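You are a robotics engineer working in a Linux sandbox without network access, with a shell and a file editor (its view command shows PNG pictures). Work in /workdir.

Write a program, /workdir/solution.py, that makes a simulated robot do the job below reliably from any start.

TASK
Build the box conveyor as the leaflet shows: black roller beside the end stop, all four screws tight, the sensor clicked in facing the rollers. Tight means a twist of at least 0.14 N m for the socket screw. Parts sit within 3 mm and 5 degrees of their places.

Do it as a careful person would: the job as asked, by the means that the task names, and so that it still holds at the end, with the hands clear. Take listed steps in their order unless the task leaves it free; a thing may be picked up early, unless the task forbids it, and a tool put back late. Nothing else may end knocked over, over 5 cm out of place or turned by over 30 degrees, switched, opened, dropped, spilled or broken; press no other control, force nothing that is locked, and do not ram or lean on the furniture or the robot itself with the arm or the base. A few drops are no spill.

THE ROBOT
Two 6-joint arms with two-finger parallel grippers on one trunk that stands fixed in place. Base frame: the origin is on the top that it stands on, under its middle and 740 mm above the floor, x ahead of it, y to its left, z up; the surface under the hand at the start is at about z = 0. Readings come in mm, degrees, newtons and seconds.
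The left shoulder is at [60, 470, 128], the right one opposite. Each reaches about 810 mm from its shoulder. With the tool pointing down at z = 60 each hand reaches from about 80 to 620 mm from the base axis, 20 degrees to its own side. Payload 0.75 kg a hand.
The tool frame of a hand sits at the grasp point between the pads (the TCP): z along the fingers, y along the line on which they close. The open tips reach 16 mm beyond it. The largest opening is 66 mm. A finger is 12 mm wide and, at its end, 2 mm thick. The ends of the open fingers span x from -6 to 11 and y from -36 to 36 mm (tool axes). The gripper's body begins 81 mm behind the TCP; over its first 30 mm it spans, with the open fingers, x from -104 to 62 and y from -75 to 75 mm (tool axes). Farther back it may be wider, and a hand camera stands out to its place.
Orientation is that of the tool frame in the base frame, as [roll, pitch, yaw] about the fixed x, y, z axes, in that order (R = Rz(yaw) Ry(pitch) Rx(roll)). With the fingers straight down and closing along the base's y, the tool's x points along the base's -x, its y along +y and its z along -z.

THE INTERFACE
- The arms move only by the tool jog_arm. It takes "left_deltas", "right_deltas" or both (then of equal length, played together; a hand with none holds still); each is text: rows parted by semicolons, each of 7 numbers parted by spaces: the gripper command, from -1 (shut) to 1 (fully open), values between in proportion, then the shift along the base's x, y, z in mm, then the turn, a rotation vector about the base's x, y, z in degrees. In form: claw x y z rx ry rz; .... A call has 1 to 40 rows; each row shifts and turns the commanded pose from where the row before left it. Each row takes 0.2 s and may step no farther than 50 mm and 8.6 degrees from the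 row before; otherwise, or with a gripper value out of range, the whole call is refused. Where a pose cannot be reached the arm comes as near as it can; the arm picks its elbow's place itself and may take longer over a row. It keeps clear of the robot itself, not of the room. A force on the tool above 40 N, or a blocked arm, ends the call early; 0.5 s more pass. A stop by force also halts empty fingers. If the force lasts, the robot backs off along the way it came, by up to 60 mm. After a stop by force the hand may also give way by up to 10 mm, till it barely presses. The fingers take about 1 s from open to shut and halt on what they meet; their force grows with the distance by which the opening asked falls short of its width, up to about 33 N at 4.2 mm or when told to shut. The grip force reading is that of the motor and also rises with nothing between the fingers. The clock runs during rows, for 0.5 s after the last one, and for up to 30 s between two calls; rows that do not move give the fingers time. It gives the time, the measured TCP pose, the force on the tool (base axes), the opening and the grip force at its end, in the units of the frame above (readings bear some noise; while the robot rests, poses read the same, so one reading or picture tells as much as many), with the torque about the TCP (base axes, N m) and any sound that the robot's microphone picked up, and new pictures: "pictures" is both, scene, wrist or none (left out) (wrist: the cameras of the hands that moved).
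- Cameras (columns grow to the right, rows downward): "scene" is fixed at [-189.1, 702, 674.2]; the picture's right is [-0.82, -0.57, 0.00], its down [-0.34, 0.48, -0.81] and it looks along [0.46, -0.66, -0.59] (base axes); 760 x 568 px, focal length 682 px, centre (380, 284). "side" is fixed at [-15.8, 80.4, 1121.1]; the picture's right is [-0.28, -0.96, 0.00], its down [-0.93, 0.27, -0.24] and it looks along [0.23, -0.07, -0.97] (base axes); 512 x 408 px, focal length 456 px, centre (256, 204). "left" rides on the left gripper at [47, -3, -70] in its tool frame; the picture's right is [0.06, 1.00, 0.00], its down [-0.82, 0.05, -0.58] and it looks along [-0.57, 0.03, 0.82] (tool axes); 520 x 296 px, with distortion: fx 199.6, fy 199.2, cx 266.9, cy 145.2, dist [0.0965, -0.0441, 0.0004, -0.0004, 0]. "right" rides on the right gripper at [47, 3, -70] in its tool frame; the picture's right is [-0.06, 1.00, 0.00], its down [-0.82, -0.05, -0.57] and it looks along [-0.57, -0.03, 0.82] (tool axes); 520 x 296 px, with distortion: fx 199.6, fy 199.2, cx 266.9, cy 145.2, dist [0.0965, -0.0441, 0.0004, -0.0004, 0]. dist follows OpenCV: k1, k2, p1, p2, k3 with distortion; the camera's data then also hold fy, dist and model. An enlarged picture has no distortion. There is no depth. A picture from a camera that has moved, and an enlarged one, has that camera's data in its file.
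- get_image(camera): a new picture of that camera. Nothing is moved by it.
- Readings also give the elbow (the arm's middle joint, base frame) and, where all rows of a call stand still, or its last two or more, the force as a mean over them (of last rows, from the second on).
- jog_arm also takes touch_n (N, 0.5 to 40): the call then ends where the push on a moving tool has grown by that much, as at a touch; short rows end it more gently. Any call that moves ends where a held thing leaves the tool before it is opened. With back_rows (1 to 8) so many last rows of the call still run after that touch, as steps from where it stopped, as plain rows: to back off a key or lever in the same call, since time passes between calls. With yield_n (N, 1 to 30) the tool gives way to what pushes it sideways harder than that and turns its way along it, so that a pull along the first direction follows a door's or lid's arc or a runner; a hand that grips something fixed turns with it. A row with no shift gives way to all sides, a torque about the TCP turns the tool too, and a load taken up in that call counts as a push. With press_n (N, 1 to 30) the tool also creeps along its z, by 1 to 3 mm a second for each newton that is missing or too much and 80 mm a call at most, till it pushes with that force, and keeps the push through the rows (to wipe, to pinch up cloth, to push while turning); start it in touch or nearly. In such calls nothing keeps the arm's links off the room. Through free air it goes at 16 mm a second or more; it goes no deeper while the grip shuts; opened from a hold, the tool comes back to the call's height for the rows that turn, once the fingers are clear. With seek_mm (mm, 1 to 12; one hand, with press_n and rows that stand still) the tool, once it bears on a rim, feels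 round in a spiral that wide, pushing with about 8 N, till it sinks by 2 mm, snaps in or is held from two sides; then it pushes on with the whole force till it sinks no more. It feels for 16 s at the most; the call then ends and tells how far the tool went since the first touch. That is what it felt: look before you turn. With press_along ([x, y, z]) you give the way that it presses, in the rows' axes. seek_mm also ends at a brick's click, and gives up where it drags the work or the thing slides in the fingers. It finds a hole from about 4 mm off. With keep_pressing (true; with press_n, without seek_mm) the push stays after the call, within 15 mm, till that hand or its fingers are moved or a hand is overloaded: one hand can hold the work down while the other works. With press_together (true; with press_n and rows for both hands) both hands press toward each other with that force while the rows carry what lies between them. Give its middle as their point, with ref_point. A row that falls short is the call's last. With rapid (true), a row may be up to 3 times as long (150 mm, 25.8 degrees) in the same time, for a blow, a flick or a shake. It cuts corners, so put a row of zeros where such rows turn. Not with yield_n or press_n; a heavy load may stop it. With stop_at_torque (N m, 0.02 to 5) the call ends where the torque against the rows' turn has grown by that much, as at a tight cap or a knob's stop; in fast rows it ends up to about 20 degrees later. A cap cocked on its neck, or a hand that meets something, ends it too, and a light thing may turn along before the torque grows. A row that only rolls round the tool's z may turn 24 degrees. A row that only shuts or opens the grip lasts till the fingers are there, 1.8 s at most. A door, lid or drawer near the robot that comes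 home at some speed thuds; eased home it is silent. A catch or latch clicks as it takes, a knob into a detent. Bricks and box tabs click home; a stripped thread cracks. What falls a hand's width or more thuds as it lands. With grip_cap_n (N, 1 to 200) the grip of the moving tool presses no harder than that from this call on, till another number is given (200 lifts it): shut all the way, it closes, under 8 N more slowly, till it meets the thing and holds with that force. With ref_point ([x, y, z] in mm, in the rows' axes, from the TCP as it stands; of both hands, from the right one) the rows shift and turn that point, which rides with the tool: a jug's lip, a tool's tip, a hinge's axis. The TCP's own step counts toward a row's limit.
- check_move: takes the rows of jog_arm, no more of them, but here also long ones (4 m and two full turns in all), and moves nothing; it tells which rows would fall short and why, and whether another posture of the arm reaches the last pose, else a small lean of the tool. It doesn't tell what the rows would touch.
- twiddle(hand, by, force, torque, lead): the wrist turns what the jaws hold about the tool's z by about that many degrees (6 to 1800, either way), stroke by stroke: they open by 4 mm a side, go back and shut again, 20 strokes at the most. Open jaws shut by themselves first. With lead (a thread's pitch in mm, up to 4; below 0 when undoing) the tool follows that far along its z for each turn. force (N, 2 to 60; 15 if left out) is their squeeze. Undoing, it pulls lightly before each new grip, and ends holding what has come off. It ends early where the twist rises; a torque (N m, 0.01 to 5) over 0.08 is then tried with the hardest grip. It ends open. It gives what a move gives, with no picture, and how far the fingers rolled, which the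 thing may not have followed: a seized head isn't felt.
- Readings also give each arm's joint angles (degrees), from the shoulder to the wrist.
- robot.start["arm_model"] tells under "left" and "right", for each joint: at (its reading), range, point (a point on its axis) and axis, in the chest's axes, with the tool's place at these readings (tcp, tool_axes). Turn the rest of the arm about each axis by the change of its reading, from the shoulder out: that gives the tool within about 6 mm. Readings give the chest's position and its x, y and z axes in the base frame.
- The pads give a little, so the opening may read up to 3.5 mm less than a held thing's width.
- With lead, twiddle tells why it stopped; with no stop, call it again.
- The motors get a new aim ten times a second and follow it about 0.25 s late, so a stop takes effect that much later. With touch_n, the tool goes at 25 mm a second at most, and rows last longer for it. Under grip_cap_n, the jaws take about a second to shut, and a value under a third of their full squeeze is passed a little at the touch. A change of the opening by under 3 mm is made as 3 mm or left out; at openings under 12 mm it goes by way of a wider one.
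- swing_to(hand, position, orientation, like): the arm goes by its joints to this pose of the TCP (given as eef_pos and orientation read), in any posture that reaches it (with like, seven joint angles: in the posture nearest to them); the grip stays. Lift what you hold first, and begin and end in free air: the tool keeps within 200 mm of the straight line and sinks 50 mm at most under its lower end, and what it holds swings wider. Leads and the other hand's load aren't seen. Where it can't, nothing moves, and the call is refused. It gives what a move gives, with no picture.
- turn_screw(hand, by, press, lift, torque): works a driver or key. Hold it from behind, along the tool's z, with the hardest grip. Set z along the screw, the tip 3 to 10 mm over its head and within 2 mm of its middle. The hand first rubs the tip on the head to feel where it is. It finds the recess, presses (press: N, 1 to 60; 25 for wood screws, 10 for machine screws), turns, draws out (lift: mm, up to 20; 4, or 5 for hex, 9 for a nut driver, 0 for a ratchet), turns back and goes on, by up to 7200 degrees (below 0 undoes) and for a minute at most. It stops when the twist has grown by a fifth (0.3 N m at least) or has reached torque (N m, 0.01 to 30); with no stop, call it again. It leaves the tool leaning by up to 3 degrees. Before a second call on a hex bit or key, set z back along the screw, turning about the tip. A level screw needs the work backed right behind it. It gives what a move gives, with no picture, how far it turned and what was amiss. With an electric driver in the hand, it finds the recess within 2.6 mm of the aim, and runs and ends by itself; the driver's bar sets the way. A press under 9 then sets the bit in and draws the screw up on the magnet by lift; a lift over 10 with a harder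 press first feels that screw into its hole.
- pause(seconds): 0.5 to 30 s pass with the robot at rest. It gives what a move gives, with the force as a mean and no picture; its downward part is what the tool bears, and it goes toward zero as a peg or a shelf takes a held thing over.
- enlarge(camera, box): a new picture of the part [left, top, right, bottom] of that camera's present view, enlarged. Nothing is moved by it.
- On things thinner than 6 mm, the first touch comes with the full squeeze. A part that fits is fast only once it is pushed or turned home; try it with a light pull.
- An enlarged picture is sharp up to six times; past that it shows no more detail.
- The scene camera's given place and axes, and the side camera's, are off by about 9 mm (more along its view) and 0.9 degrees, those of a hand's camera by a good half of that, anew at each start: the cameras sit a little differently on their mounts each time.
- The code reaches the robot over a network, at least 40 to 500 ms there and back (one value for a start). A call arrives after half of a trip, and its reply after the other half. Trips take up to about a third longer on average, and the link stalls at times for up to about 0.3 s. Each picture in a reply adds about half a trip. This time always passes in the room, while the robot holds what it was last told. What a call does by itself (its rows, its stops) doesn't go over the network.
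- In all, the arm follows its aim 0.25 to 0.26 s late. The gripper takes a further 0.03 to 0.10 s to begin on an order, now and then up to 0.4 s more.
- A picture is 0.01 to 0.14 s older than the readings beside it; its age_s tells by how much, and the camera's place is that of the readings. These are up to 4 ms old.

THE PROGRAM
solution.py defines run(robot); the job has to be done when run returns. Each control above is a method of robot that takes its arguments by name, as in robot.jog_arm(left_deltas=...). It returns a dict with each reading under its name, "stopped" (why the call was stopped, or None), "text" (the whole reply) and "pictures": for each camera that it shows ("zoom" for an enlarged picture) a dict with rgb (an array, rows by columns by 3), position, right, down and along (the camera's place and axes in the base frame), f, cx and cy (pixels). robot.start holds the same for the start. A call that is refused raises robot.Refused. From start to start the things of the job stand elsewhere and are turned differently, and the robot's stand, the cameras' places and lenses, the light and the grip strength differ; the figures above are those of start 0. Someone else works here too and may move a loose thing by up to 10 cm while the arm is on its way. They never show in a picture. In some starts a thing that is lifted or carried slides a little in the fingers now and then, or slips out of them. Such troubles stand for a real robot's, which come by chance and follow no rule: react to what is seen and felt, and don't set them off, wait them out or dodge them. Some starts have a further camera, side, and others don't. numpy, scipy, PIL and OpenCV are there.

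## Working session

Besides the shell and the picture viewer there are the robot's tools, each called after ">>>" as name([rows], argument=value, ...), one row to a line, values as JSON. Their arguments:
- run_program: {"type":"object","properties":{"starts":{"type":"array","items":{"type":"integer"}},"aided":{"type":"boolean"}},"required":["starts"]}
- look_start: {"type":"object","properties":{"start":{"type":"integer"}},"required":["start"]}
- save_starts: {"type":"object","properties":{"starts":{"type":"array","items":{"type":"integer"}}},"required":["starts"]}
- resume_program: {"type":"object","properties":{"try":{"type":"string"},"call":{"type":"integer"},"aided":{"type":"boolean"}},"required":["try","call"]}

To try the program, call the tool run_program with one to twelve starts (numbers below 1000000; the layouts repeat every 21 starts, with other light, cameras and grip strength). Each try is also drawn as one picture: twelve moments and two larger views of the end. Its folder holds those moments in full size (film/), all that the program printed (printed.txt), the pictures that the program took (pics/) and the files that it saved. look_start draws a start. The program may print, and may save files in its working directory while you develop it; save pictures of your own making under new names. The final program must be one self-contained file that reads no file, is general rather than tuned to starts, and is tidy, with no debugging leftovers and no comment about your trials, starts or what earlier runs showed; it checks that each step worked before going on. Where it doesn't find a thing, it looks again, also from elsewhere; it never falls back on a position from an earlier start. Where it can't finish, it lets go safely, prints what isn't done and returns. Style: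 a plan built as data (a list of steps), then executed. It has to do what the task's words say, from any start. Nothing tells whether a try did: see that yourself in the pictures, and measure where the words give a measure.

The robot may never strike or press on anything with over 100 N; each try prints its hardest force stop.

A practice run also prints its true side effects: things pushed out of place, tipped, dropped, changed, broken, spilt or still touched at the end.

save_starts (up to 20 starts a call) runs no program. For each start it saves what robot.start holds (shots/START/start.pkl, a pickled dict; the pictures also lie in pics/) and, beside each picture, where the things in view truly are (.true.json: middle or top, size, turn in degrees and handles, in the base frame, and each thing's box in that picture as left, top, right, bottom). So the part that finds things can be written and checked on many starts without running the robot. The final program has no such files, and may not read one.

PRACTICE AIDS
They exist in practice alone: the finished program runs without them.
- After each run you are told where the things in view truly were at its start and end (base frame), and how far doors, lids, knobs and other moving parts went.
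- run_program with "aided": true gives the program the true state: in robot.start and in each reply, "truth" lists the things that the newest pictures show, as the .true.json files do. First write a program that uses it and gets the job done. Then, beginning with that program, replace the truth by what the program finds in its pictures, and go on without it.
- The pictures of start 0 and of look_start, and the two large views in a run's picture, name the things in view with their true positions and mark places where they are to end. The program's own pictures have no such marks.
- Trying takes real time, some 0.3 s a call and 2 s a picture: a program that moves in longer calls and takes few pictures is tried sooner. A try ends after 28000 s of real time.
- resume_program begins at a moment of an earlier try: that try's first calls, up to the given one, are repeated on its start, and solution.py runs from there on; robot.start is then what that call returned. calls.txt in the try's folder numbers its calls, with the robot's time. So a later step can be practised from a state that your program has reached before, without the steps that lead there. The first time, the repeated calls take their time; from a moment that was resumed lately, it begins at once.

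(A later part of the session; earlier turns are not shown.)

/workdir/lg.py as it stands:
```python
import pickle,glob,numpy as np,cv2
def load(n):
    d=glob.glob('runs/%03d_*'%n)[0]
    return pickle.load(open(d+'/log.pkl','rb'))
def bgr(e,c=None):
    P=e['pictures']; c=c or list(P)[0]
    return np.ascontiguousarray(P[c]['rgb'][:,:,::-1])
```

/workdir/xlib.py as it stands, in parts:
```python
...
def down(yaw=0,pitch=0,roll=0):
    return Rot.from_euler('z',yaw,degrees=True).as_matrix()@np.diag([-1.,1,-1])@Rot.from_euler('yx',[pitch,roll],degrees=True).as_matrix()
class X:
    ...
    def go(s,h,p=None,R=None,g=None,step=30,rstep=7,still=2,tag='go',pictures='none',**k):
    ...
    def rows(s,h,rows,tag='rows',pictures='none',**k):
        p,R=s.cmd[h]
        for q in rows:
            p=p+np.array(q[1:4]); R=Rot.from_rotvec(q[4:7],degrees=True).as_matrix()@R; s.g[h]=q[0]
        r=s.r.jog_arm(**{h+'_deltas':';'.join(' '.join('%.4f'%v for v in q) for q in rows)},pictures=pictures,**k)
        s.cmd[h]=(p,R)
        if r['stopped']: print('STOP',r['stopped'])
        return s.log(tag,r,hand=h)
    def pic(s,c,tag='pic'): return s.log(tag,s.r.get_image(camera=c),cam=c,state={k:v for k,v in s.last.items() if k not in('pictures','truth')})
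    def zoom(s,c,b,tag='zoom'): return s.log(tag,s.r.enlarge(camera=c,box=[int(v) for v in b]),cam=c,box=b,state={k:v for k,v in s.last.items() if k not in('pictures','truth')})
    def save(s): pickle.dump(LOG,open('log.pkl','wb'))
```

```bash
cd /workdir; cat > kin.py <<'E'
import numpy as np
from scipy.spatial.transform import Rotation as Rot
def rpy(o): return Rot.from_euler('xyz',o,degrees=True).as_matrix()
def rv(w): return Rot.from_rotvec(w,degrees=True).as_matrix()
class Kin:
    def __init__(s,start,h):
        m=start['arm_model'][h]; k=[0,1,3,4,5,6]; s.k=k
        c=np.array(start['chest position'])
        s.at=np.array(m['at'])[k]; s.pt=np.array(m['point'])[k]+c; s.ax=np.array(m['axis'])[k]; s.ax/=np.linalg.norm(s.ax,axis=1)[:,None]
        s.rng=np.array(m['range'])[k]
        s.p0=np.array(m['tcp'])+c; s.R0=Rot.from_matrix(np.array(m['tool_axes']).T).as_matrix()
    def fk(s,q,jac=False):
        R=np.eye(3); t=np.zeros(3); P=[];A=[]
        for i in range(6):
            P.append(R@s.pt[i]+t); A.append(R@s.ax[i])
            Ri=rv(s.ax[i]*(q[i]-s.at[i]))
            t=t+R@(s.pt[i]-Ri@s.pt[i]); R=R@Ri
        p=R@s.p0+t; Rt=R@s.R0
        if not jac: return p,Rt
        P=np.array(P);A=np.array(A)
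        J=np.vstack([np.cross(A,p-P).T*np.pi/180,A.T])
        return p,Rt,J
    def ik(s,p,R,q):
        q=np.array(q,float)
        for i in range(30):
            pp,RR,J=s.fk(q,True)
            e=np.r_[p-pp,Rot.from_matrix(R@RR.T).as_rotvec(degrees=True)]
            dq=np.linalg.solve(J,e); q+=dq*min(1,20/np.abs(dq).max()) if np.abs(dq).max()>0 else 0
            if np.abs(dq).max()<1e-4: break
        return q
E
python3 - <<'E'
from lg import *
from kin import *
np.set_printoptions(precision=2,suppress=True,linewidth=200)
for n in (4,5):
  L=load(n); K=Kin(L[0],'right')
  print(L[0]['right_eef_pos'],L[0]['right_orientation'],L[1]['right_eef_pos'],L[1]['right_orientation'])
  for e in L[:]:
    if 'right_eef_pos' not in e or e['tag'] in ('st1','st4','st5','wait'): continue
    q=np.array(e['right_joint angles'])[K.k]
    p,R,J=K.fk(q,True)
    qm=K.ik(np.array(e['right_eef_pos']),rpy(e['right_orientation']),q)
    qc=K.ik(*e['cmd']['right'],q)
    tau=J.T@np.r_[np.array(e['right_ft_force'])*180/np.pi/1000,e['right_wrist_torque']]
    if n==4: print(e['tag'],p-e['right_eef_pos'],qm-q)
    else: print(e['tag'],qm,qc-qm,tau)
E
```

```text
[337.6, -106.9, 264.3] [-179.5, -0.4, -180.0] [337.5, -106.9, 264.0] [-179.5, -0.4, -179.9]
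start [-0.17  0.11  0.16] [-0.01 -0.05  0.1  -0.05 -0.09  0.07]
go [-0.19 -0.05 -0.04] [ 0.   -0.09  0.13 -0.05 -0.18 -0.02]
go [-0.15 -0.08 -0.28] [-0.02  0.69 -1.43  0.24  0.69  0.36]
go [ 0.14 -0.03 -0.14] [ 0.02  0.01 -0.04 -0.01  0.08 -0.01]
go [ 0.2  -0.14  0.13] [0.03 0.02 0.   0.01 0.01 0.05]
go [ 0.23 -0.03  0.4 ] [ 0.01  0.06 -0.01  0.03  0.04  0.04]
go [-0.44 -0.03 -0.27] [-0.02  0.05 -0.14 -0.04  0.09 -0.03]
go [-0.43 -0.23 -0.13] [-0.02  0.01 -0.04  0.01 -0.09 -0.09]
go [ 0.27 -0.37 -0.64] [ 0.05  0.66 -1.44 -0.05  0.73  0.06]
go [-0.27  0.52  0.05] [-0.04 -0.09  0.18 -0.03 -0.02  0.  ]
go [-0.01  0.11  0.18] [ 0.01  0.02  0.01 -0.05 -0.01  0.07]
go [0.15 0.32 0.41] [-0.05  0.03  0.05  0.03 -0.04 -0.04]
go [-0.43 -0.18 -0.18] [ 0.01  0.01 -0.04  0.03 -0.06 -0.06]
go [-0.18  0.12  0.2 ] [ 0.06  0.02  0.03 -0.1  -0.04  0.12]
[337.6, -106.9, 264.3] [-179.5, -0.4, -180.0] [337.5, -106.9, 264.0] [-179.5, -0.4, -179.9]
start [ 52.59  22.75  51.3    0.05 106.61  52.57] [0. 0. 0. 0. 0. 0.] [ 0.36  0.27 -0.02  0.16 -0.16 -0.  ]
go [ 52.6   22.71  51.43   0.05 106.52  52.48] [-0.01  0.04 -0.12  0.    0.08  0.09] [-0.25 -1.34 -2.91 -0.05 -1.77 -0.  ]
go [ 50.4   13.33  88.76   1.03  80.61 -39.61] [ 0.52 -1.76  1.26 -1.06 -2.17  0.49] [ 0.27 -0.22 -5.85  0.08 -3.82 -0.02]
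go [ 50.35  13.22  88.89   1.09  80.51 -39.67] [ 0.56 -1.65  1.12 -1.12 -2.06  0.55] [ 0.13  0.07 -5.01  0.03 -3.38  0.02]
st0 [ 50.35  13.2   88.93   1.09  80.5  -39.67] [ 0.46 -1.51  0.92 -1.12 -2.01  0.44] [ 0.28  0.11 -4.69  0.12 -3.2   0.03]
st0 [ 50.28  13.21  88.83   1.09  80.58 -39.73] [ 0.42 -1.4   0.85 -1.12 -2.04  0.4 ] [ 0.43  1.63 -0.64  0.1  -1.19 -0.  ]
st0 [ 50.27  13.22  88.79   1.09  80.62 -39.74] [ 0.32 -1.29  0.73 -1.12 -2.04  0.3 ] [ 0.27  1.55 -0.57  0.04 -1.09 -0.03]
st0 [ 50.05  13.17  88.85   1.14  80.53 -39.98] [ 0.44 -1.12  0.49 -1.17 -1.9   0.43] [ 0.07  1.89  1.71 -0.04  0.14  0.02]
st0 [ 50.04  13.19  88.74   1.14  80.62 -39.99] [ 0.34 -1.02  0.43 -1.17 -1.93  0.34] [0.45 2.62 2.3  0.11 0.22 0.03]
st0 [ 49.89  13.18  88.71   1.06  80.6  -40.13] [ 0.39 -0.9   0.3  -1.09 -1.86  0.37] [0.44 2.39 2.01 0.07 0.2  0.03]
st0 [ 49.64  13.13  88.4    1.16  80.66 -40.39] [ 0.53 -0.73  0.43 -1.19 -1.88  0.53] [0.33 2.78 3.7  0.03 0.9  0.02]
st0 [ 49.65  13.12  88.37   1.09  80.65 -40.37] [ 0.42 -0.59  0.3  -1.12 -1.82  0.4 ] [0.66 2.08 2.78 0.22 0.83 0.02]
st0 [ 49.64  13.15  88.29   1.09  80.71 -40.38] [ 0.53 -0.74  0.55 -1.12 -1.92  0.52] [-0.01  0.4  -0.64 -0.06 -0.46 -0.  ]
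st0 [ 49.64  13.14  88.27   1.09  80.72 -40.38] [ 0.64 -0.86  0.74 -1.12 -1.99  0.62] [-0.16  1.02 -0.19 -0.15 -0.51 -0.02]
st0 [ 49.61  13.09  88.31   1.15  80.66 -40.43] [ 0.78 -0.92  0.86 -1.18 -1.98  0.77] [-0.16  0.66 -1.5  -0.17 -1.49 -0.02]
st0 [ 49.66  13.08  88.32   1.15  80.66 -40.48] [ 0.83 -1.03  1.02 -1.18 -2.02  0.93] [-0.83 -0.78 -4.71 -0.46 -2.72 -0.04]
st0 [ 49.79  13.01  88.42   1.16  80.63 -40.24] [ 0.8  -1.09  1.1  -1.19 -2.04  0.8 ] [-0.27 -0.18 -3.65 -0.21 -2.52 -0.04]
st0 [ 50.01  13.04  88.68   1.11  80.56 -40.01] [ 0.69 -1.23  1.   -1.14 -2.02  0.68] [-0.07 -0.33 -5.03 -0.06 -3.11 -0.03]
st0 [ 50.03  13.03  88.7    1.11  80.55 -40.  ] [ 0.78 -1.34  1.15 -1.14 -2.06  0.78] [-0.35 -0.55 -4.79 -0.24 -2.87 -0.04]
st0 [ 50.19  13.    88.7    1.12  80.57 -39.84] [ 0.73 -1.43  1.32 -1.15 -2.13  0.72] [-0.48 -0.56 -4.52 -0.26 -2.82 -0.03]
st0 [ 50.2   12.99  89.27   1.16  80.43 -39.84] [ 0.83 -1.54  0.91 -1.19 -2.04  0.82] [-0.48 -0.54 -5.68 -0.27 -3.47 -0.06]
st0 [ 50.26  12.97  89.4    1.17  80.32 -39.78] [ 0.87 -1.63  0.95 -1.19 -1.97  0.87] [-0.38 -0.84 -6.21 -0.21 -3.72 -0.05]
st0 [ 50.46  12.9   89.56   1.18  80.23 -39.58] [ 0.78 -1.68  0.95 -1.2  -1.93  0.79] [ 0.02 -0.3  -5.56  0.01 -3.57 -0.06]
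st0 [ 50.51  12.7   89.75   1.17  80.23 -39.63] [ 0.84 -1.6   0.92 -1.2  -1.97  0.94] [-0.29 -0.15 -5.66 -0.23 -3.64 -0.1 ]
st0 [ 50.76  12.63  89.9    1.19  80.15 -39.38] [ 0.7  -1.64  0.93 -1.21 -1.94  0.8 ] [-0.57 -0.31 -5.74 -0.32 -3.61 -0.06]
st0 [ 50.81  12.62  89.91   1.19  80.15 -39.33] [ 0.76 -1.75  1.08 -1.22 -1.98  0.86] [-0.49 -0.43 -5.86 -0.24 -3.69 -0.03]
st0 [ 50.82  12.6   89.92   1.19  80.16 -39.32] [ 0.64 -1.62  0.92 -1.22 -1.95  0.74] [-0.04 -0.21 -3.99 -0.04 -2.49 -0.03]
st0 [ 50.84  12.59  89.92   1.19  80.17 -39.31] [ 0.52 -1.49  0.75 -1.22 -1.92  0.62] [ 0.25  1.8  -0.2   0.08 -1.21  0.01]
st0 [ 50.87  12.56  89.9    1.11  80.16 -39.26] [ 0.37 -1.34  0.61 -1.14 -1.86  0.47] [-0.08  1.77 -0.19 -0.13 -1.21  0.03]
st0 [ 50.85  12.46  89.98   1.17  80.1  -39.29] [ 0.28 -1.12  0.37 -1.2  -1.75  0.39] [ 0.33  2.12 -0.22  0.13 -1.25  0.02]
st0 [ 50.55  12.48  89.95   1.17  80.11 -39.5 ] [ 0.48 -1.03  0.23 -1.19 -1.72  0.49] [ 0.26  2.52  2.11  0.06  0.08 -0.  ]
st0 [ 50.36  12.48  89.83   1.22  80.16 -39.69] [ 0.55 -0.91  0.19 -1.25 -1.72  0.57] [0.38 2.67 3.5  0.09 1.03 0.03]
st2 [ 50.06  12.23  89.72   1.17  80.1  -39.99] [ 0.86 -0.7   0.15 -1.2  -1.48  0.87] [-0.32  2.39  3.82 -0.22  1.16 -0.02]
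st2 [ 50.06  12.22  89.68   1.17  80.15 -39.99] [ 0.86 -0.72  0.05 -1.2  -1.35  0.87] [-0.14  2.47  3.43 -0.18  0.82 -0.03]
st2 [ 50.14  12.19  89.27   1.17  80.59 -39.9 ] [ 0.78 -0.73  0.32 -1.2  -1.61  0.78] [-0.39  2.73  4.29 -0.31  1.34 -0.03]
st2 [ 50.09  12.21  89.19   1.25  80.72 -39.96] [ 0.83 -0.79  0.25 -1.27 -1.55  0.84] [-0.21  2.33  2.91 -0.17  0.52 -0.05]
st2 [ 50.15  12.2   89.09   1.18  80.9  -39.88] [ 0.77 -0.81  0.21 -1.21 -1.56  0.76] [-0.13  2.93  3.49 -0.16  0.62 -0.05]
st2 [ 50.22  12.19  89.05   1.19  80.95 -39.81] [ 0.7  -0.83  0.1  -1.21 -1.43  0.69] [-0.2   2.58  3.06 -0.15  0.47 -0.03]
st2 [ 50.21  12.16  88.75   1.18  81.28 -39.82] [ 0.71 -0.84  0.25 -1.21 -1.57  0.7 ] [-0.17  2.94  3.72 -0.16  0.81 -0.01]
st2 [ 50.19  12.11  88.71   1.18  81.37 -39.83] [ 0.73 -0.83  0.15 -1.21 -1.49  0.71] [-0.46  2.63  3.26 -0.27  0.61 -0.01]
st2 [ 50.21  12.13  88.63   1.18  81.44 -39.81] [ 0.71 -0.81  0.38 -1.21 -1.73  0.7 ] [-0.26  2.58  3.08 -0.23  0.53 -0.03]
st2 [ 50.22  12.18  88.52   1.18  81.5  -39.8 ] [ 0.69 -0.82  0.64 -1.21 -1.97  0.68] [-0.29  1.28  0.85 -0.17 -0.08 -0.04]
st2 [ 50.24  12.12  88.57   1.17  81.36 -39.79] [ 0.68 -0.73  0.73 -1.2  -2.01  0.67] [ 0.14  0.61 -0.73  0.07 -0.5  -0.03]
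st2 [ 50.23  12.15  88.53   1.16  81.23 -39.8 ] [ 0.69 -0.72  0.91 -1.19 -2.07  0.68] [-0.26  0.25 -1.18 -0.13 -0.61 -0.02]
st2 [ 50.23  12.14  88.52   1.16  81.25 -39.8 ] [ 0.69 -0.68  1.07 -1.19 -2.26  0.68] [-0.07  0.27 -0.99 -0.08 -0.48 -0.06]
st2 [ 50.23  12.09  88.61   1.2   80.85 -39.82] [ 0.69 -0.59  1.12 -1.23 -2.05  0.7 ] [-0.65 -0.98 -2.25 -0.31 -0.79 -0.03]
st2 [ 50.25  12.09  88.67   1.18  80.65 -39.8 ] [ 0.67 -0.55  1.2  -1.21 -2.03  0.68] [-0.3  -1.37 -3.93 -0.15 -1.8  -0.04]
st2 [ 50.22  12.08  88.76   1.26  80.64 -39.84] [ 0.69 -0.5   1.25 -1.29 -2.19  0.72] [-0.08 -1.21 -2.55 -0.06 -0.85 -0.04]
st2 [ 50.22  12.07  89.1    1.26  80.3  -39.85] [ 0.7  -0.46  1.06 -1.29 -2.04  0.73] [-0.18 -1.54 -3.82 -0.11 -1.63 -0.02]
st2 [ 50.26  12.13  89.25   1.2   80.17 -39.8 ] [ 0.66 -0.48  1.04 -1.23 -2.08  0.68] [-0.33 -1.69 -4.02 -0.14 -1.68 -0.03]
st2 [ 50.27  12.07  89.69   1.2   79.79 -39.79] [ 0.65 -0.38  0.74 -1.23 -1.89  0.68] [-0.21 -1.24 -3.79 -0.11 -1.73 -0.04]
st2 [ 50.28  12.08  89.72   1.19  79.62 -39.79] [ 0.64 -0.34  0.86 -1.22 -1.89  0.67] [-0.05 -1.68 -3.41  0.01 -1.24 -0.04]
st2 [ 50.29  12.07  89.75   1.19  79.59 -39.78] [ 0.63 -0.3   0.96 -1.22 -2.05  0.66] [-0.51 -0.63 -2.09 -0.26 -0.87 -0.04]
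st2 [ 50.32  12.1   89.72   1.18  79.45 -39.75] [ 0.6  -0.29  1.13 -1.21 -2.08  0.63] [-0.26 -1.53 -3.05 -0.1  -1.09  0.01]
st2 [ 50.32  12.08  89.77   1.18  79.42 -39.75] [ 0.6  -0.31  0.94 -1.21 -1.87  0.63] [-0.39 -0.85 -1.2  -0.26 -0.29 -0.09]
st2 [ 50.32  12.08  89.78   1.18  79.4  -39.75] [ 0.6  -0.35  0.79 -1.21 -1.68  0.63] [-0.3  -0.01  0.02 -0.2  -0.12 -0.01]
st2 [ 50.29  12.11  89.73   1.25  79.5  -39.79] [ 0.62 -0.42  0.71 -1.28 -1.59  0.67] [-0.18  0.97  1.29 -0.14  0.06 -0.04]
st2 [ 50.33  12.11  89.73   1.19  79.57 -39.74] [ 0.59 -0.46  0.56 -1.22 -1.49  0.62] [ 0.27  0.66  0.01  0.1  -0.68 -0.04]
st2 [ 50.31  12.16  89.66   1.21  79.87 -39.86] [ 0.61 -0.55  0.49 -1.24 -1.61  0.74] [-0.07  1.36  2.25 -0.1   0.55 -0.04]
st2 [ 50.3   12.12  89.68   1.23  80.03 -39.86] [ 0.62 -0.55  0.34 -1.25 -1.59  0.75] [-0.    2.32  4.19 -0.08  1.44  0.  ]
st3 [ 50.21  12.06  89.7    1.51  80.05 -39.91] [ 0.58 -0.69  0.6  -1.28 -2.    0.61] [0.41 1.05 1.08 0.1  0.43 0.02]
st3 [ 50.21  12.07  89.63   1.51  80.1  -39.91] [ 0.46 -0.9   0.95 -1.02 -2.44  0.43] [ 0.2   1.23  1.53 -0.05  0.63 -0.01]
st3 [ 50.09  12.05  89.87   1.89  79.3  -40.13] [ 0.46 -1.08  1.   -1.14 -2.03  0.47] [ 0.32 -1.03 -4.92  0.15 -2.67  0.01]
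st3 [ 50.06  11.98  90.32   2.22  78.54 -40.26] [ 0.37 -1.2   0.83 -1.2  -1.66  0.42] [ 0.1  -0.27 -4.66  0.07 -3.    0.01]
st3 [ 49.89  12.03  90.38   2.44  78.48 -40.47] [ 0.41 -1.46  1.05 -1.15 -1.99  0.45] [ 0.1  -0.4  -5.23  0.12 -3.23  0.05]
st3 [ 49.75  11.99  90.61   2.65  78.22 -40.68] [ 0.43 -1.61  1.11 -1.09 -2.12  0.46] [-0.04 -0.28 -5.39  0.03 -3.4   0.01]
st3 [ 49.67  11.79  91.11   2.97  77.4  -40.97] [ 0.38 -1.61  0.89 -1.15 -1.69  0.55] [ 0.04 -0.37 -5.66  0.04 -3.54 -0.02]
st3 [ 49.6   11.72  91.21   2.97  77.37 -41.03] [ 0.31 -1.73  1.07 -0.87 -2.05  0.42] [ 0.07 -0.02 -5.32  0.08 -3.49  0.01]
st3 [ 49.6   11.7   91.24   2.97  77.36 -40.94] [ 0.45 -1.52  0.76 -1.15 -1.65  0.53] [ 0.05  0.31 -4.78  0.08 -3.28  0.02]
st3 [ 49.59  11.69  91.23   2.98  77.52 -40.95] [ 0.59 -1.32  0.49 -1.43 -1.42  0.73] [ 0.34  2.12  0.39  0.2  -1.16  0.04]
st3 [ 49.57  11.66  91.17   2.55  77.65 -40.96] [ 0.73 -1.08  0.27 -1.26 -1.16  0.93] [-0.25  1.47 -1.65  0.04 -2.29 -0.01]
st3 [ 49.61  11.56  91.25   2.58  78.09 -40.91] [ 0.81 -0.79 -0.1  -1.56 -1.21  1.07] [-0.33  2.84  3.66 -0.32  0.78 -0.06]
st3 [ 49.85  11.56  91.2    2.15  78.16 -40.57] [ 0.7  -0.59 -0.33 -1.4  -0.89  0.91] [-0.25  2.17  1.98 -0.04 -0.06 -0.03]
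st3 [ 50.01  11.57  90.72   1.73  78.79 -40.29] [ 0.67 -0.4  -0.14 -1.24 -1.13  0.82] [-0.11  2.29  4.06 -0.03  1.32 -0.01]
st3 [ 50.02  11.61  90.57   1.73  78.91 -40.28] [ 0.77 -0.24 -0.28 -1.5  -0.85  0.98] [-0.22  2.48  4.29 -0.07  1.45  0.  ]
st3 [ 50.1   11.58  89.87   1.38  79.74 -40.01] [ 0.82 -0.01  0.15 -1.41 -1.29  0.89] [-0.74  1.86  5.01 -0.3   2.3  -0.01]
st3 [ 50.32  11.57  89.83   0.95  79.81 -39.7 ] [ 0.72  0.2  -0.1  -1.24 -0.98  0.75] [-0.44  1.28  3.67 -0.19  1.6  -0.04]
st3 [ 50.29  11.58  89.48   0.91  80.52 -39.71] [ 0.87  0.4  -0.04 -1.45 -1.29  0.93] [-0.38  1.67  5.49 -0.22  2.74 -0.01]
st3 [ 50.56  11.63  88.9    0.57  81.15 -39.37] [ 0.72  0.55  0.26 -1.36 -1.52  0.75] [-0.92  1.39  5.84 -0.41  3.15 -0.05]
st3 [ 50.76  11.72  88.81   0.51  81.22 -39.16] [ 0.64  0.67  0.07 -1.55 -1.2   0.71] [-0.48  1.29  5.66 -0.17  3.03 -0.04]
st3 [ 50.97  12.17  88.19   0.16  82.13 -38.97] [ 0.55  0.42  0.4  -1.46 -1.72  0.68] [ 0.07  1.29  5.74  0.02  3.14 -0.  ]
st3 [ 51.07  12.42  87.86  -0.23  82.55 -38.81] [ 0.57  0.39  0.45 -1.31 -1.74  0.68] [-0.52  0.88  4.33 -0.15  2.41  0.01]
st3 [ 51.07  12.41  87.89  -0.24  82.39 -38.81] [ 0.45  0.19  0.7  -1.05 -1.98  0.52] [ 0.35 -1.3  -0.98  0.18  0.33 -0.  ]
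st3 [ 50.99  12.46  87.82   0.1   82.31 -39.04] [ 0.41 -0.07  1.06 -1.14 -2.29  0.59] [ 0.29 -1.33 -1.87  0.04 -0.46  0.05]
st3 [ 50.8   12.43  88.31   0.49  81.51 -39.31] [ 0.48 -0.25  0.85 -1.28 -1.89  0.69] [ 0.11 -1.62 -3.39 -0.05 -1.28 -0.01]
st3 [ 50.79  12.42  88.33   0.49  81.51 -39.31] [ 0.37 -0.44  1.12 -1.03 -2.28  0.54] [ 0.36 -0.87 -1.92  0.05 -0.75  0.01]
st3 [ 50.63  12.44  88.31   0.83  81.4  -39.54] [ 0.41 -0.67  1.42 -1.11 -2.56  0.59] [ 0.13 -1.16 -2.73 -0.04 -1.05 -0.01]
st3 [ 50.5   12.41  88.92   1.15  80.44 -39.74] [ 0.41 -0.84  1.09 -1.18 -1.99  0.62] [ 0.39 -1.24 -4.67  0.13 -2.38  0.02]
away [ 49.88  10.27  87.41   1.48  82.45 -41.27] [ 0.35 -1.88  0.68 -1.12 -2.12  0.32] [ 0.23  3.29  2.16 -0.06 -0.53 -0.  ]
back [ 50.08  10.93  88.95   1.45  80.6  -40.21] [ 0.84  0.64  1.07 -1.48 -2.15  1.09] [-0.33 -1.96 -1.98 -0.19 -0.11 -0.05]
away [ 48.94  14.88  83.06   2.42  80.23 -29.4 ] [ 0.33  0.56  0.32 -1.13 -1.86  1.05] [ 0.72  1.45  5.77  0.06  3.79 -0.04]
back [ 50.05  13.35  88.35   1.34  80.62 -39.92] [ 0.87 -1.78  1.66 -1.37 -2.17  0.8 ] [-0.3  -0.32 -5.53  0.08 -3.81  0.08]
away [ 53.74   6.89  97.99   3.68  75.92 -29.96] [ 0.79 -1.9   1.94 -0.91 -2.44  1.05] [-0.88  0.08 -5.54 -0.39 -3.54 -0.07]
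back [ 50.29  11.27  89.28   1.27  80.28 -39.88] [ 0.63  0.3   0.74 -1.3  -1.84  0.76] [0.18 1.56 5.72 0.04 3.   0.04]
away [ 50.31  12.62  84.27   2.53  80.85 -53.38] [ 0.78  0.2   0.69 -0.96 -2.02  0.45] [-0.    1.47  5.89 -0.21  3.32  0.03]
back [ 50.34  12.61  88.92   1.43  80.37 -40.36] [ 0.58 -1.03  1.09 -1.46 -1.93  1.24] [ 0.07 -1.12 -4.91  0.07 -2.69 -0.04]
away [ 48.66  12.53  88.38   1.44  78.73 -32.77] [ 0.4  -0.34 -0.2  -1.19 -1.6   0.93] [ 0.27  2.32  3.28  0.1   1.56 -0.05]
back [ 50.15  12.51  88.98   1.34  80.04 -39.84] [ 0.77 -0.94  1.03 -1.37 -1.6   0.72] [-0.43 -0.33 -3.03 -0.08 -2.4   0.07]
away [ 52.98   9.87  90.31  -0.58  81.64 -41.86] [ 0.85 -2.09  1.66 -1.53 -1.73  0.61] [-0.25 -0.27 -5.47 -0.02 -4.16  0.04]
back [ 50.39  11.36  89.58   0.88  80.51 -40.4 ] [ 0.52  0.22  0.44 -0.91 -2.07  1.28] [ 0.8   1.15  5.31  0.24  3.59 -0.07]
away [ 51.13   4.29  94.1    1.49  74.65 -54.3 ] [ 0.75 -2.05  1.9  -0.99 -2.68  0.67] [-0.35 -0.42 -5.67 -0.17 -3.44  0.  ]
back [ 50.32  10.84  90.21   1.24  79.51 -40.26] [ 0.59  0.73 -0.2  -1.27 -1.07  1.14] [0.38 1.76 5.84 0.18 2.95 0.01]
away [ 53.77  16.4   77.76 -10.36  87.33 -31.92] [ 1.17  0.57  0.44 -1.84 -1.29  1.57] [-0.83  1.03  5.41  0.24  3.32 -0.05]
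back [ 50.39  13.32  88.73   0.94  80.59 -39.9 ] [ 0.53 -1.75  1.28 -0.97 -2.14  0.78] [ 0.19 -0.28 -5.71  0.04 -3.69  0.  ]
away [ 50.1   17.35  76.3   -1.42  85.18 -28.23] [ 0.66  0.97 -1.26 -1.52 -0.02  1.24] [0.33 1.97 6.02 0.32 3.42 0.01]
back [ 50.08  12.9   89.81   1.21  79.77 -39.98] [ 0.84 -1.33  0.21 -1.24 -1.33  0.86] [ 0.14 -0.78 -6.41  0.04 -3.89  0.  ]
away [ 50.41   9.45  89.83   7.66  82.04 -46.93] [ 0.82 -1.79  0.27 -1.06 -1.49  0.34] [-0.31  2.99  1.39 -0.39 -0.88  0.02]
back [ 50.48  10.99  89.77   1.45  80.5  -40.12] [ 0.44  0.59  0.25 -1.48 -2.06  1.  ] [-0.56  0.32  3.79 -0.21  2.94 -0.  ]
away [ 49.38   8.31  85.93   1.22  90.54 -36.1 ] [ 0.31 -1.16 -0.43 -1.14 -1.07  0.68] [ 0.32  3.26  1.8   0.09 -0.94 -0.06]
back [ 50.36  10.64  89.9    1.16  79.8  -39.49] [ 0.56  0.93  0.11 -1.19 -1.35  0.37] [-0.05 -2.19 -2.09  0.09  0.01  0.05]
away [ 50.89  17.85  74.    -1.98  88.1  -17.29] [ 0.5   0.4   0.08 -1.39 -1.12  0.84] [-0.28  1.98  6.24  0.09  3.64 -0.04]
back [ 50.72  13.22  89.04   1.09  80.21 -39.41] [ 0.2  -1.65  0.97 -1.12 -1.77  0.29] [ 0.1  -0.07 -5.65  0.   -3.73  0.02]
```

```bash
cd /workdir; cat > an1.py <<'E'
from lg import *
from kin import *
import sys
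np.set_printoptions(precision=2,suppress=True,linewidth=200)
L=load(5); K=Kin(L[0],'right')
U=[];W=[];Q=[];Js=[]
for e in L[2:]:
    q=np.array(e['right_joint angles'])[K.k]
    p,R,J=K.fk(q,True)
    qm=K.ik(np.array(e['right_eef_pos']),rpy(e['right_orientation']),q)
    qc=K.ik(*e['cmd']['right'],q)
    U.append(qc-qm);W.append(np.r_[e['right_ft_force'],e['right_wrist_torque']]);Q.append(qm);Js.append(J)
U=np.array(U);W=np.array(W);Q=np.array(Q)
A=np.c_[U,np.ones(len(U))][:170]
c=np.linalg.lstsq(A,W[:170],rcond=None)[0]
print(c,(W[:170]-A@c).std(0),W.std(0))
print(Js[0])
Jv=Js[0][:3]*180/np.pi/1000
print(np.linalg.pinv(Jv.T).T)
T=np.array([np.r_[(J[:3]*180/np.pi/1000).T@w[:3]] for J,w in zip(Js,W)])
T2=np.array([J[3:].T@w[3:] for J,w in zip(Js,W)])
import PIL.Image, cv2
img=np.full((6*200,1700,3),255,np.uint8)
for j in range(6):
    for arr,col,sc in ((U[:,j]-np.median(U[:,j]),(0,0,255),50),(Q[:,j]-np.median(Q[:,j]),(255,0,0),30),(-T[:,j] if j<3 else -T2[:,j]*5,(0,150,0),15)):
        pts=np.c_[np.arange(len(arr))*8,j*200+100-np.clip(arr*sc,-99,99)].astype(np.int32)
        cv2.polylines(img,[pts],False,col,1)
    cv2.line(img,(0,j*200+100),(1700,j*200+100),(200,200,200))
cv2.imwrite('v/a.png',img)
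E
python3 an1.py
```

```text
[[ 6.92  0.79  2.19 -0.21  0.17  0.15]
 [-6.04 -7.81  1.15  0.08 -0.04  0.  ]
 [14.85 16.99 12.75 -0.32  0.3   0.01]
 [ 3.06  4.09  1.9  -0.32 -0.13  0.09]
 [ 7.44  8.38  3.44  0.31 -0.19 -0.02]
 [-0.33  0.04  0.2   0.06  0.02  0.04]
 [ 1.06  5.02 -1.77  0.48 -0.85 -0.03]] [2.4  2.89 1.95 0.15 0.15 0.03] [7.28 8.81 4.4  0.29 0.24 0.04]
[[-5.57  0.18 -2.92 -2.64 -2.23  0.  ]
 [ 4.54  0.22 -3.52  2.21 -2.67 -0.  ]
 [ 0.   -7.18 -4.96  0.07  0.16 -0.  ]
 [ 0.   -0.77 -0.77  0.62 -0.77 -0.04]
 [ 0.    0.64  0.64  0.75  0.64 -0.02]
 [ 1.    0.   -0.   -0.21  0.02 -1.  ]]
[[-1.52  1.26 -0.  ]
 [ 0.86  1.06 -2.  ]
 [-1.3  -1.58 -0.6 ]
 [-0.72  0.62  0.01]
 [-1.4  -1.71  0.62]
 [ 0.    0.   -0.  ]]
```

View /workdir/v/a.png

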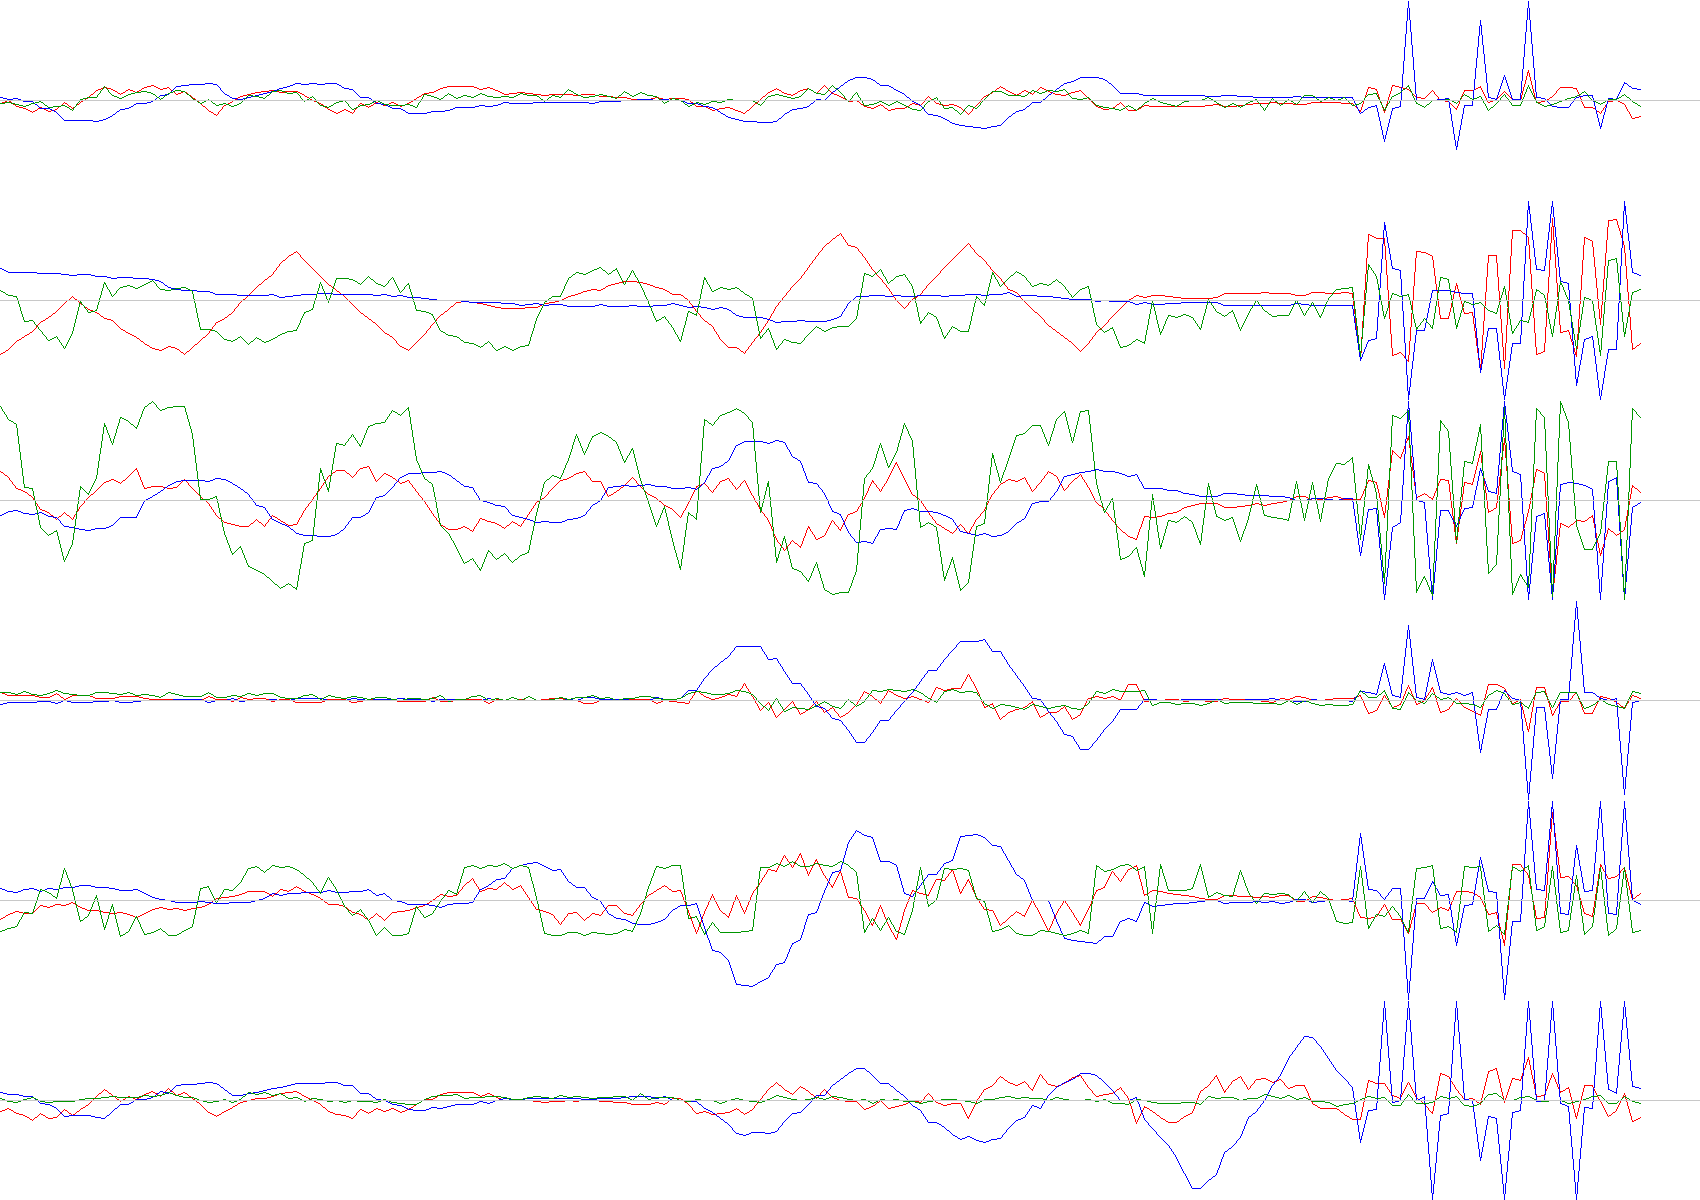

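```bash
cd /workdir; cat > an2.py <<'E'
from lg import *
np.set_printoptions(precision=1,suppress=True,linewidth=200)
L=load(4)
Z=[e['pictures']['zoom'] for e in L if e['tag']=='zoom'][11:]
def bp(c,u,v,z):
    d=c['along']+c['right']*(u-c['cx'])/c['f']+c['down']*(v-c['cy'])/c['f']
    return c['position']+d*(z-c['position'][2])/d[2]
def height(c,b,t,z0=0):
    B=bp(c,*b,z0); best=min(np.arange(0,130,.1),key=lambda z:np.linalg.norm(bp(c,*t,z)[:2]-B[:2])); return best,np.linalg.norm(bp(c,*t,best)[:2]-B[:2])
print('wall',height(Z[1],(320,232),(315,141)), 'floor->top',height(Z[1],(383,292),(376,196)))
print('end stop',height(Z[2],(368,127),(373,66)))
print('endwall',height(Z[2],(480,222),(490,160)))
H=40
a=bp(Z[0],249,333,H);b=bp(Z[0],541,131,H);c=bp(Z[0],401,473,H);d=bp(Z[0],696,254,H)
o=(a+b+c+d)/4;u=(b+d-a-c);u/=np.linalg.norm(u);v=np.array([-u[1],u[0],0])
print(o,np.degrees(np.arctan2(u[1],u[0])))
def F(i,x,y,z=H):
    p=bp(Z[i],x,y,z)-o; return np.array([p@u,p@v,z])
print('holes',F(0,249,333),F(0,541,131),F(0,401,473),F(0,696,254))
print('pins',F(3,234,424),F(3,605,167),F(2,535,502),'pin h',height(Z[3],(234,424),(234,403),H))
print('corners',F(1,315,141),F(2,474,66),F(1,692,501),F(2,513,96),F(2,528,113),F(1,360,181),F(1,376,196))
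print('notch',F(1,420,141),F(1,447,122),F(1,437,157),F(1,462,140),F(1,550,50),F(1,577,31))
print('notch',F(3,172,482),F(3,198,465),F(3,299,394),F(3,325,376),F(3,424,308),F(3,449,290),F(3,546,222),F(3,570,205),F(3,666,139),F(3,690,122))
for h in (40,44,48,52): print('socket',F(3,342,184,h),F(3,428,125,h),F(3,498,187,h),F(3,412,241,h),F(3,362,185,h),F(3,428,141,h),F(3,478,186,h),F(3,413,228,h))
for h in (30,34,36): print('endpins',F(2,559,182,h),F(2,686,281,h),F(2,490,160,h),F(2,528,131,h),height(Z[2],(559,182),(562,147),h))
print('bolts',F(1,572,238,6),F(1,708,365,6),F(2,417,337,6),F(2,541,437,6))
r=[bp(Z[0],*p,26) for p in [(61,238),(123,200),(303,94),(360,60)]]
print(np.diff(r,axis=0),np.linalg.norm(np.diff(r,axis=0),axis=1),np.mean(r,0))
print(np.linalg.norm(bp(Z[0],478,2,32)-bp(Z[0],543,45,32)))
E
python3 an2.py
```

```text
wall (np.float64(45.400000000000006), np.float64(0.6318574233710859)) floor->top (np.float64(48.300000000000004), np.float64(0.28627367953363586))
end stop (np.float64(31.8), np.float64(0.9176975965586005))
endwall (np.float64(32.800000000000004), np.float64(0.077916058112706))
[291.6 -76.   40. ] -89.21604284945154
holes [-127.    69.1   40. ] [126.5  69.6  40. ] [-126.4  -69.1   40. ] [126.9 -69.6  40. ]
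pins [-76.2  69.   40. ] [76.5 69.3 40. ] [ 77.3 -69.1  40. ] pin h (np.float64(50.0), np.float64(0.037987983552662405))
corners [-179.6   81.8   40. ] [203.3  82.2  40. ] [-179.1  -81.4   40. ] [203.3  62.9  40. ] [201.4  53.7  40. ] [-178.9   62.2   40. ] [-178.8   55.1   40. ]
notch [-156.7   61.8   40. ] [-146.4   61.9   40. ] [-156.7   54.2   40. ] [-147.3   54.1   40. ] [-106.7   62.1   40. ] [-96.1  62.2  40. ]
notch [-104.2   64.7   40. ] [-94.3  64.4  40. ] [-54.2  64.7  40. ] [-43.7  64.8  40. ] [-3.7 64.6 40. ] [ 6.8 64.9 40. ] [47.5 65.2 40. ] [57.7 65.3 40. ] [98.7 65.2 40. ] [109.3  65.3  40. ]
socket [ 10.7 117.7  40. ] [ 47.1 118.1  40. ] [46.1 85.2 40. ] [11.5 86.5 40. ] [ 15.1 113.3  40. ] [ 42.6 113.2  40. ] [41.7 89.5 40. ] [15.2 90.2 40. ]
socket [  8.4 115.1  44. ] [ 44.6 115.5  44. ] [43.6 82.7 44. ] [ 9.1 84.1 44. ] [ 12.7 110.8  44. ] [ 40.1 110.7  44. ] [39.2 87.1 44. ] [12.8 87.8 44. ]
socket [  6.  112.6  48. ] [ 42.1 113.   48. ] [41.1 80.3 48. ] [ 6.7 81.7 48. ] [ 10.3 108.3  48. ] [ 37.6 108.2  48. ] [36.8 84.7 48. ] [10.4 85.3 48. ]
socket [  3.6 110.1  52. ] [ 39.6 110.5  52. ] [38.6 77.9 52. ] [ 4.3 79.3 52. ] [  7.9 105.8  52. ] [ 35.1 105.7  52. ] [34.3 82.2 52. ] [ 8.  82.9 52. ]
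endpins [193.4  29.4  30. ] [193.1 -31.3  30. ] [182.6  52.6  30. ] [202.7  53.4  30. ] (np.float64(47.800000000000004), np.float64(1.0920406036458135))
endpins [190.4  27.2  34. ] [190.1 -33.3  34. ] [179.7  50.3  34. ] [199.7  51.2  34. ] (np.float64(51.800000000000004), np.float64(1.0881154658482186))
endpins [188.9  26.1  36. ] [188.6 -34.3  36. ] [178.2  49.2  36. ] [198.2  50.   36. ] (np.float64(53.7), np.float64(1.0866361480766389))
bolts [-130.5   25.1    6. ] [-130.3  -34.5    6. ] [121.3  24.8   6. ] [121.5 -34.8   6. ]
[[  -0.5  -50.1    0. ]
 [  -4.5 -150.4    0. ]
 [  -1.2  -50.2    0. ]] [ 50.1 150.5  50.3] [502.  -36.5  26. ]
59.4476875754553
```

```bash
cd /workdir; cat > body.py <<'E'
def reach(h,p,R):
    w=np.array(p)-R[:,2]*200-np.array([60,470 if h=='left' else -470,128])
    return np.linalg.norm(w)
def run(robot):
    x=X(robot)
    F=np.array([303,-65,54.])
    try:
        x.go('left',[230,400,300],down())
        h='right'
        for p,yaw,boxes in [([350,-90,90],0,[[210,90,330,158],[120,60,400,220]]),([390,-90,85],0,[[200,20,330,94],[120,0,400,160]]),([300,-240,95],90,[[120,20,400,180]]),([360,-150,90],90,[[200,60,330,134],[150,0,370,125]]),([360,-200,90],60,[[200,60,330,134]])]:
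            x.go(h,p,down(yaw)); x.pic(h,'cpic')
            for b in boxes: x.zoom(h,b,'czoom')
        x.go(h,[300,-200,200],down())
        rng=np.random.default_rng(1)
        for h in('right','left'):
            n=0
            while n<30:
                p=F+[rng.uniform(-90,90),rng.uniform(-200,200),rng.uniform(50,200)]
                R=down(rng.uniform(-100,100),rng.uniform(-35,35),rng.uniform(-15,15))
                c=p+R@[47,0,-70]; a=R@[-0.4,0,0.9]; hit=c+a*(54-c[2])/a[2]
                if reach(h,p,R)>585 or abs(hit[0]-F[0])>70 or abs(hit[1]-F[1])>170 or p[0]>380: continue
                n+=1
                x.go(h,p,R,tag='cgo'); x.pic(h,'cal')
            p=F+([40,-100,70] if h=='right' else [0,130,70])
            x.go(h,p+[0,0,60],down(0)); x.go(h,p,down(0)); x.pic(h,'stair')
            for ax in range(3):
                for sg in [1]*4+[-1]*4:
                    d=[0]*6; d[ax]=sg*(2 if ax<2 else 4)
                    x.rows(h,[[1]+d],tag='st%d'%ax); x.pic(h,'stair')
            x.go(h,p+[0,0,120],down(0))
            x.go(h,[250,400*(1 if h=='left' else -1),300],down())
    finally:
        x.save()
E
cat xlib.py body.py > solution.py
```

```text
(no output)
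```

>>> run_program(starts=[2,23,44])

```text
start 2: the program ran to its end; ended at 305 s after 246 calls; force stops 0; side effects: none; picture: runs/006_start2/film.png
truly, at the start (base frame, mm): steel roller middle [442.0, 415.0, 14.0], turned -109.0 degrees; steel roller middle [216.0, 295.0, 22.0], turned -84.0 degrees; steel roller middle [221.0, 247.0, 22.0], turned -84.0 degrees; steel roller middle [226.0, 200.0, 22.0], turned -84.0 degrees; steel roller middle [462.0, 302.0, 22.0], turned -110.0 degrees; steel roller middle [445.0, 257.0, 22.0], turned -110.0 degrees; brake roller middle [429.0, 212.0, 22.0], turned -110.0 degrees; guide rail middle [449.0, -28.0, 19.0], turned -98.0 degrees; guide rail middle [521.0, -34.0, 19.0], turned -92.0 degrees; end stop middle [469.0, -256.0, 16.0], turned -86.0 degrees; socket screw middle [310.0, -387.0, 18.0], turned -102.0 degrees; socket screw middle [302.0, -424.0, 18.0], turned -102.0 degrees; socket screw middle [199.0, -409.0, 5.0], turned 126.0 degrees; socket screw middle [213.0, -556.0, 5.0], turned 161.0 degrees; box sensor middle [479.0, -429.0, 11.0], turned 168.0 degrees; roller rest middle [218.0, 271.0, 14.0], turned -84.0 degrees
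truly, at the end (base frame, mm): steel roller middle [442.0, 415.0, 14.0], turned -109.0 degrees; steel roller middle [216.0, 295.0, 22.0], turned -84.0 degrees; steel roller middle [221.0, 247.0, 22.0], turned -84.0 degrees; steel roller middle [226.0, 200.0, 22.0], turned -84.0 degrees; steel roller middle [462.0, 302.0, 22.0], turned -110.0 degrees; steel roller middle [445.0, 257.0, 22.0], turned -110.0 degrees; brake roller middle [429.0, 212.0, 22.0], turned -110.0 degrees; guide rail middle [449.0, -28.0, 19.0], turned -98.0 degrees; guide rail middle [521.0, -34.0, 19.0], turned -92.0 degrees; end stop middle [469.0, -256.0, 16.0], turned -86.0 degrees; socket screw middle [310.0, -387.0, 18.0], turned -102.0 degrees; socket screw middle [302.0, -424.0, 18.0], turned -102.0 degrees; socket screw middle [199.0, -409.0, 5.0], turned 126.0 degrees; socket screw middle [213.0, -556.0, 5.0], turned 161.0 degrees; box sensor middle [479.0, -429.0, 11.0], turned 168.0 degrees; hex driver middle [277.0, -539.0, 65.0], turned -102.0 degrees

start 23: the program ran to its end; ended at 382 s after 246 calls; force stops 0; side effects: none; picture: runs/006_start23/film.png
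truly, at the start (base frame, mm): steel roller middle [442.0, 415.0, 14.0], turned -109.0 degrees; steel roller middle [216.0, 295.0, 22.0], turned -84.0 degrees; steel roller middle [221.0, 247.0, 22.0], turned -84.0 degrees; steel roller middle [226.0, 200.0, 22.0], turned -84.0 degrees; steel roller middle [462.0, 302.0, 22.0], turned -110.0 degrees; steel roller middle [445.0, 257.0, 22.0], turned -110.0 degrees; brake roller middle [429.0, 212.0, 22.0], turned -110.0 degrees; guide rail middle [449.0, -28.0, 19.0], turned -98.0 degrees; guide rail middle [521.0, -34.0, 19.0], turned -92.0 degrees; end stop middle [469.0, -256.0, 16.0], turned -86.0 degrees; socket screw middle [310.0, -387.0, 18.0], turned -102.0 degrees; socket screw middle [302.0, -424.0, 18.0], turned -102.0 degrees; socket screw middle [199.0, -409.0, 5.0], turned 126.0 degrees; socket screw middle [213.0, -556.0, 5.0], turned 161.0 degrees; box sensor middle [479.0, -429.0, 11.0], turned 168.0 degrees; roller rest middle [218.0, 271.0, 14.0], turned -84.0 degrees
truly, at the end (base frame, mm): steel roller middle [442.0, 415.0, 14.0], turned -109.0 degrees; steel roller middle [216.0, 295.0, 22.0], turned -84.0 degrees; steel roller middle [221.0, 247.0, 22.0], turned -84.0 degrees; steel roller middle [226.0, 200.0, 22.0], turned -84.0 degrees; steel roller middle [462.0, 302.0, 22.0], turned -110.0 degrees; steel roller middle [445.0, 257.0, 22.0], turned -110.0 degrees; brake roller middle [429.0, 212.0, 22.0], turned -110.0 degrees; guide rail middle [449.0, -28.0, 19.0], turned -98.0 degrees; guide rail middle [521.0, -34.0, 19.0], turned -92.0 degrees; end stop middle [469.0, -256.0, 16.0], turned -86.0 degrees; socket screw middle [310.0, -387.0, 18.0], turned -102.0 degrees; socket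 screw middle [302.0, -424.0, 18.0], turned -102.0 degrees; socket screw middle [199.0, -409.0, 5.0], turned 126.0 degrees; socket screw middle [213.0, -556.0, 5.0], turned 161.0 degrees; box sensor middle [479.0, -429.0, 11.0], turned 168.0 degrees; hex driver middle [277.0, -539.0, 65.0], turned -102.0 degrees

start 44: the program ran to its end; ended at 305 s after 246 calls; force stops 0; side effects: none; picture: runs/006_start44/film.png
truly, at the start (base frame, mm): steel roller middle [442.0, 415.0, 14.0], turned -109.0 degrees; steel roller middle [216.0, 295.0, 22.0], turned -84.0 degrees; steel roller middle [221.0, 247.0, 22.0], turned -84.0 degrees; steel roller middle [226.0, 200.0, 22.0], turned -84.0 degrees; steel roller middle [462.0, 302.0, 22.0], turned -110.0 degrees; steel roller middle [445.0, 257.0, 22.0], turned -110.0 degrees; brake roller middle [429.0, 212.0, 22.0], turned -110.0 degrees; guide rail middle [449.0, -28.0, 19.0], turned -98.0 degrees; guide rail middle [521.0, -34.0, 19.0], turned -92.0 degrees; end stop middle [469.0, -256.0, 16.0], turned -86.0 degrees; socket screw middle [310.0, -387.0, 18.0], turned -102.0 degrees; socket screw middle [302.0, -424.0, 18.0], turned -102.0 degrees; socket screw middle [199.0, -409.0, 5.0], turned 126.0 degrees; box sensor middle [479.0, -429.0, 11.0], turned 168.0 degrees; rail rest middle [491.0, -33.0, 6.0], turned -92.0 degrees; roller rest middle [445.0, 257.0, 14.0], turned -110.0 degrees
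truly, at the end (base frame, mm): steel roller middle [442.0, 415.0, 14.0], turned -109.0 degrees; steel roller middle [216.0, 295.0, 22.0], turned -84.0 degrees; steel roller middle [221.0, 247.0, 22.0], turned -84.0 degrees; steel roller middle [226.0, 200.0, 22.0], turned -84.0 degrees; steel roller middle [462.0, 302.0, 22.0], turned -110.0 degrees; steel roller middle [445.0, 257.0, 22.0], turned -110.0 degrees; brake roller middle [429.0, 212.0, 22.0], turned -110.0 degrees; guide rail middle [449.0, -28.0, 19.0], turned -98.0 degrees; guide rail middle [521.0, -34.0, 19.0], turned -92.0 degrees; end stop middle [469.0, -256.0, 16.0], turned -86.0 degrees; socket screw middle [310.0, -387.0, 18.0], turned -102.0 degrees; socket screw middle [302.0, -424.0, 18.0], turned -102.0 degrees; socket screw middle [199.0, -409.0, 5.0], turned 126.0 degrees; socket screw middle [213.0, -556.0, 5.0], turned 161.0 degrees; box sensor middle [479.0, -429.0, 11.0], turned 168.0 degrees; hex driver middle [277.0, -539.0, 65.0], turned -102.0 degrees
```

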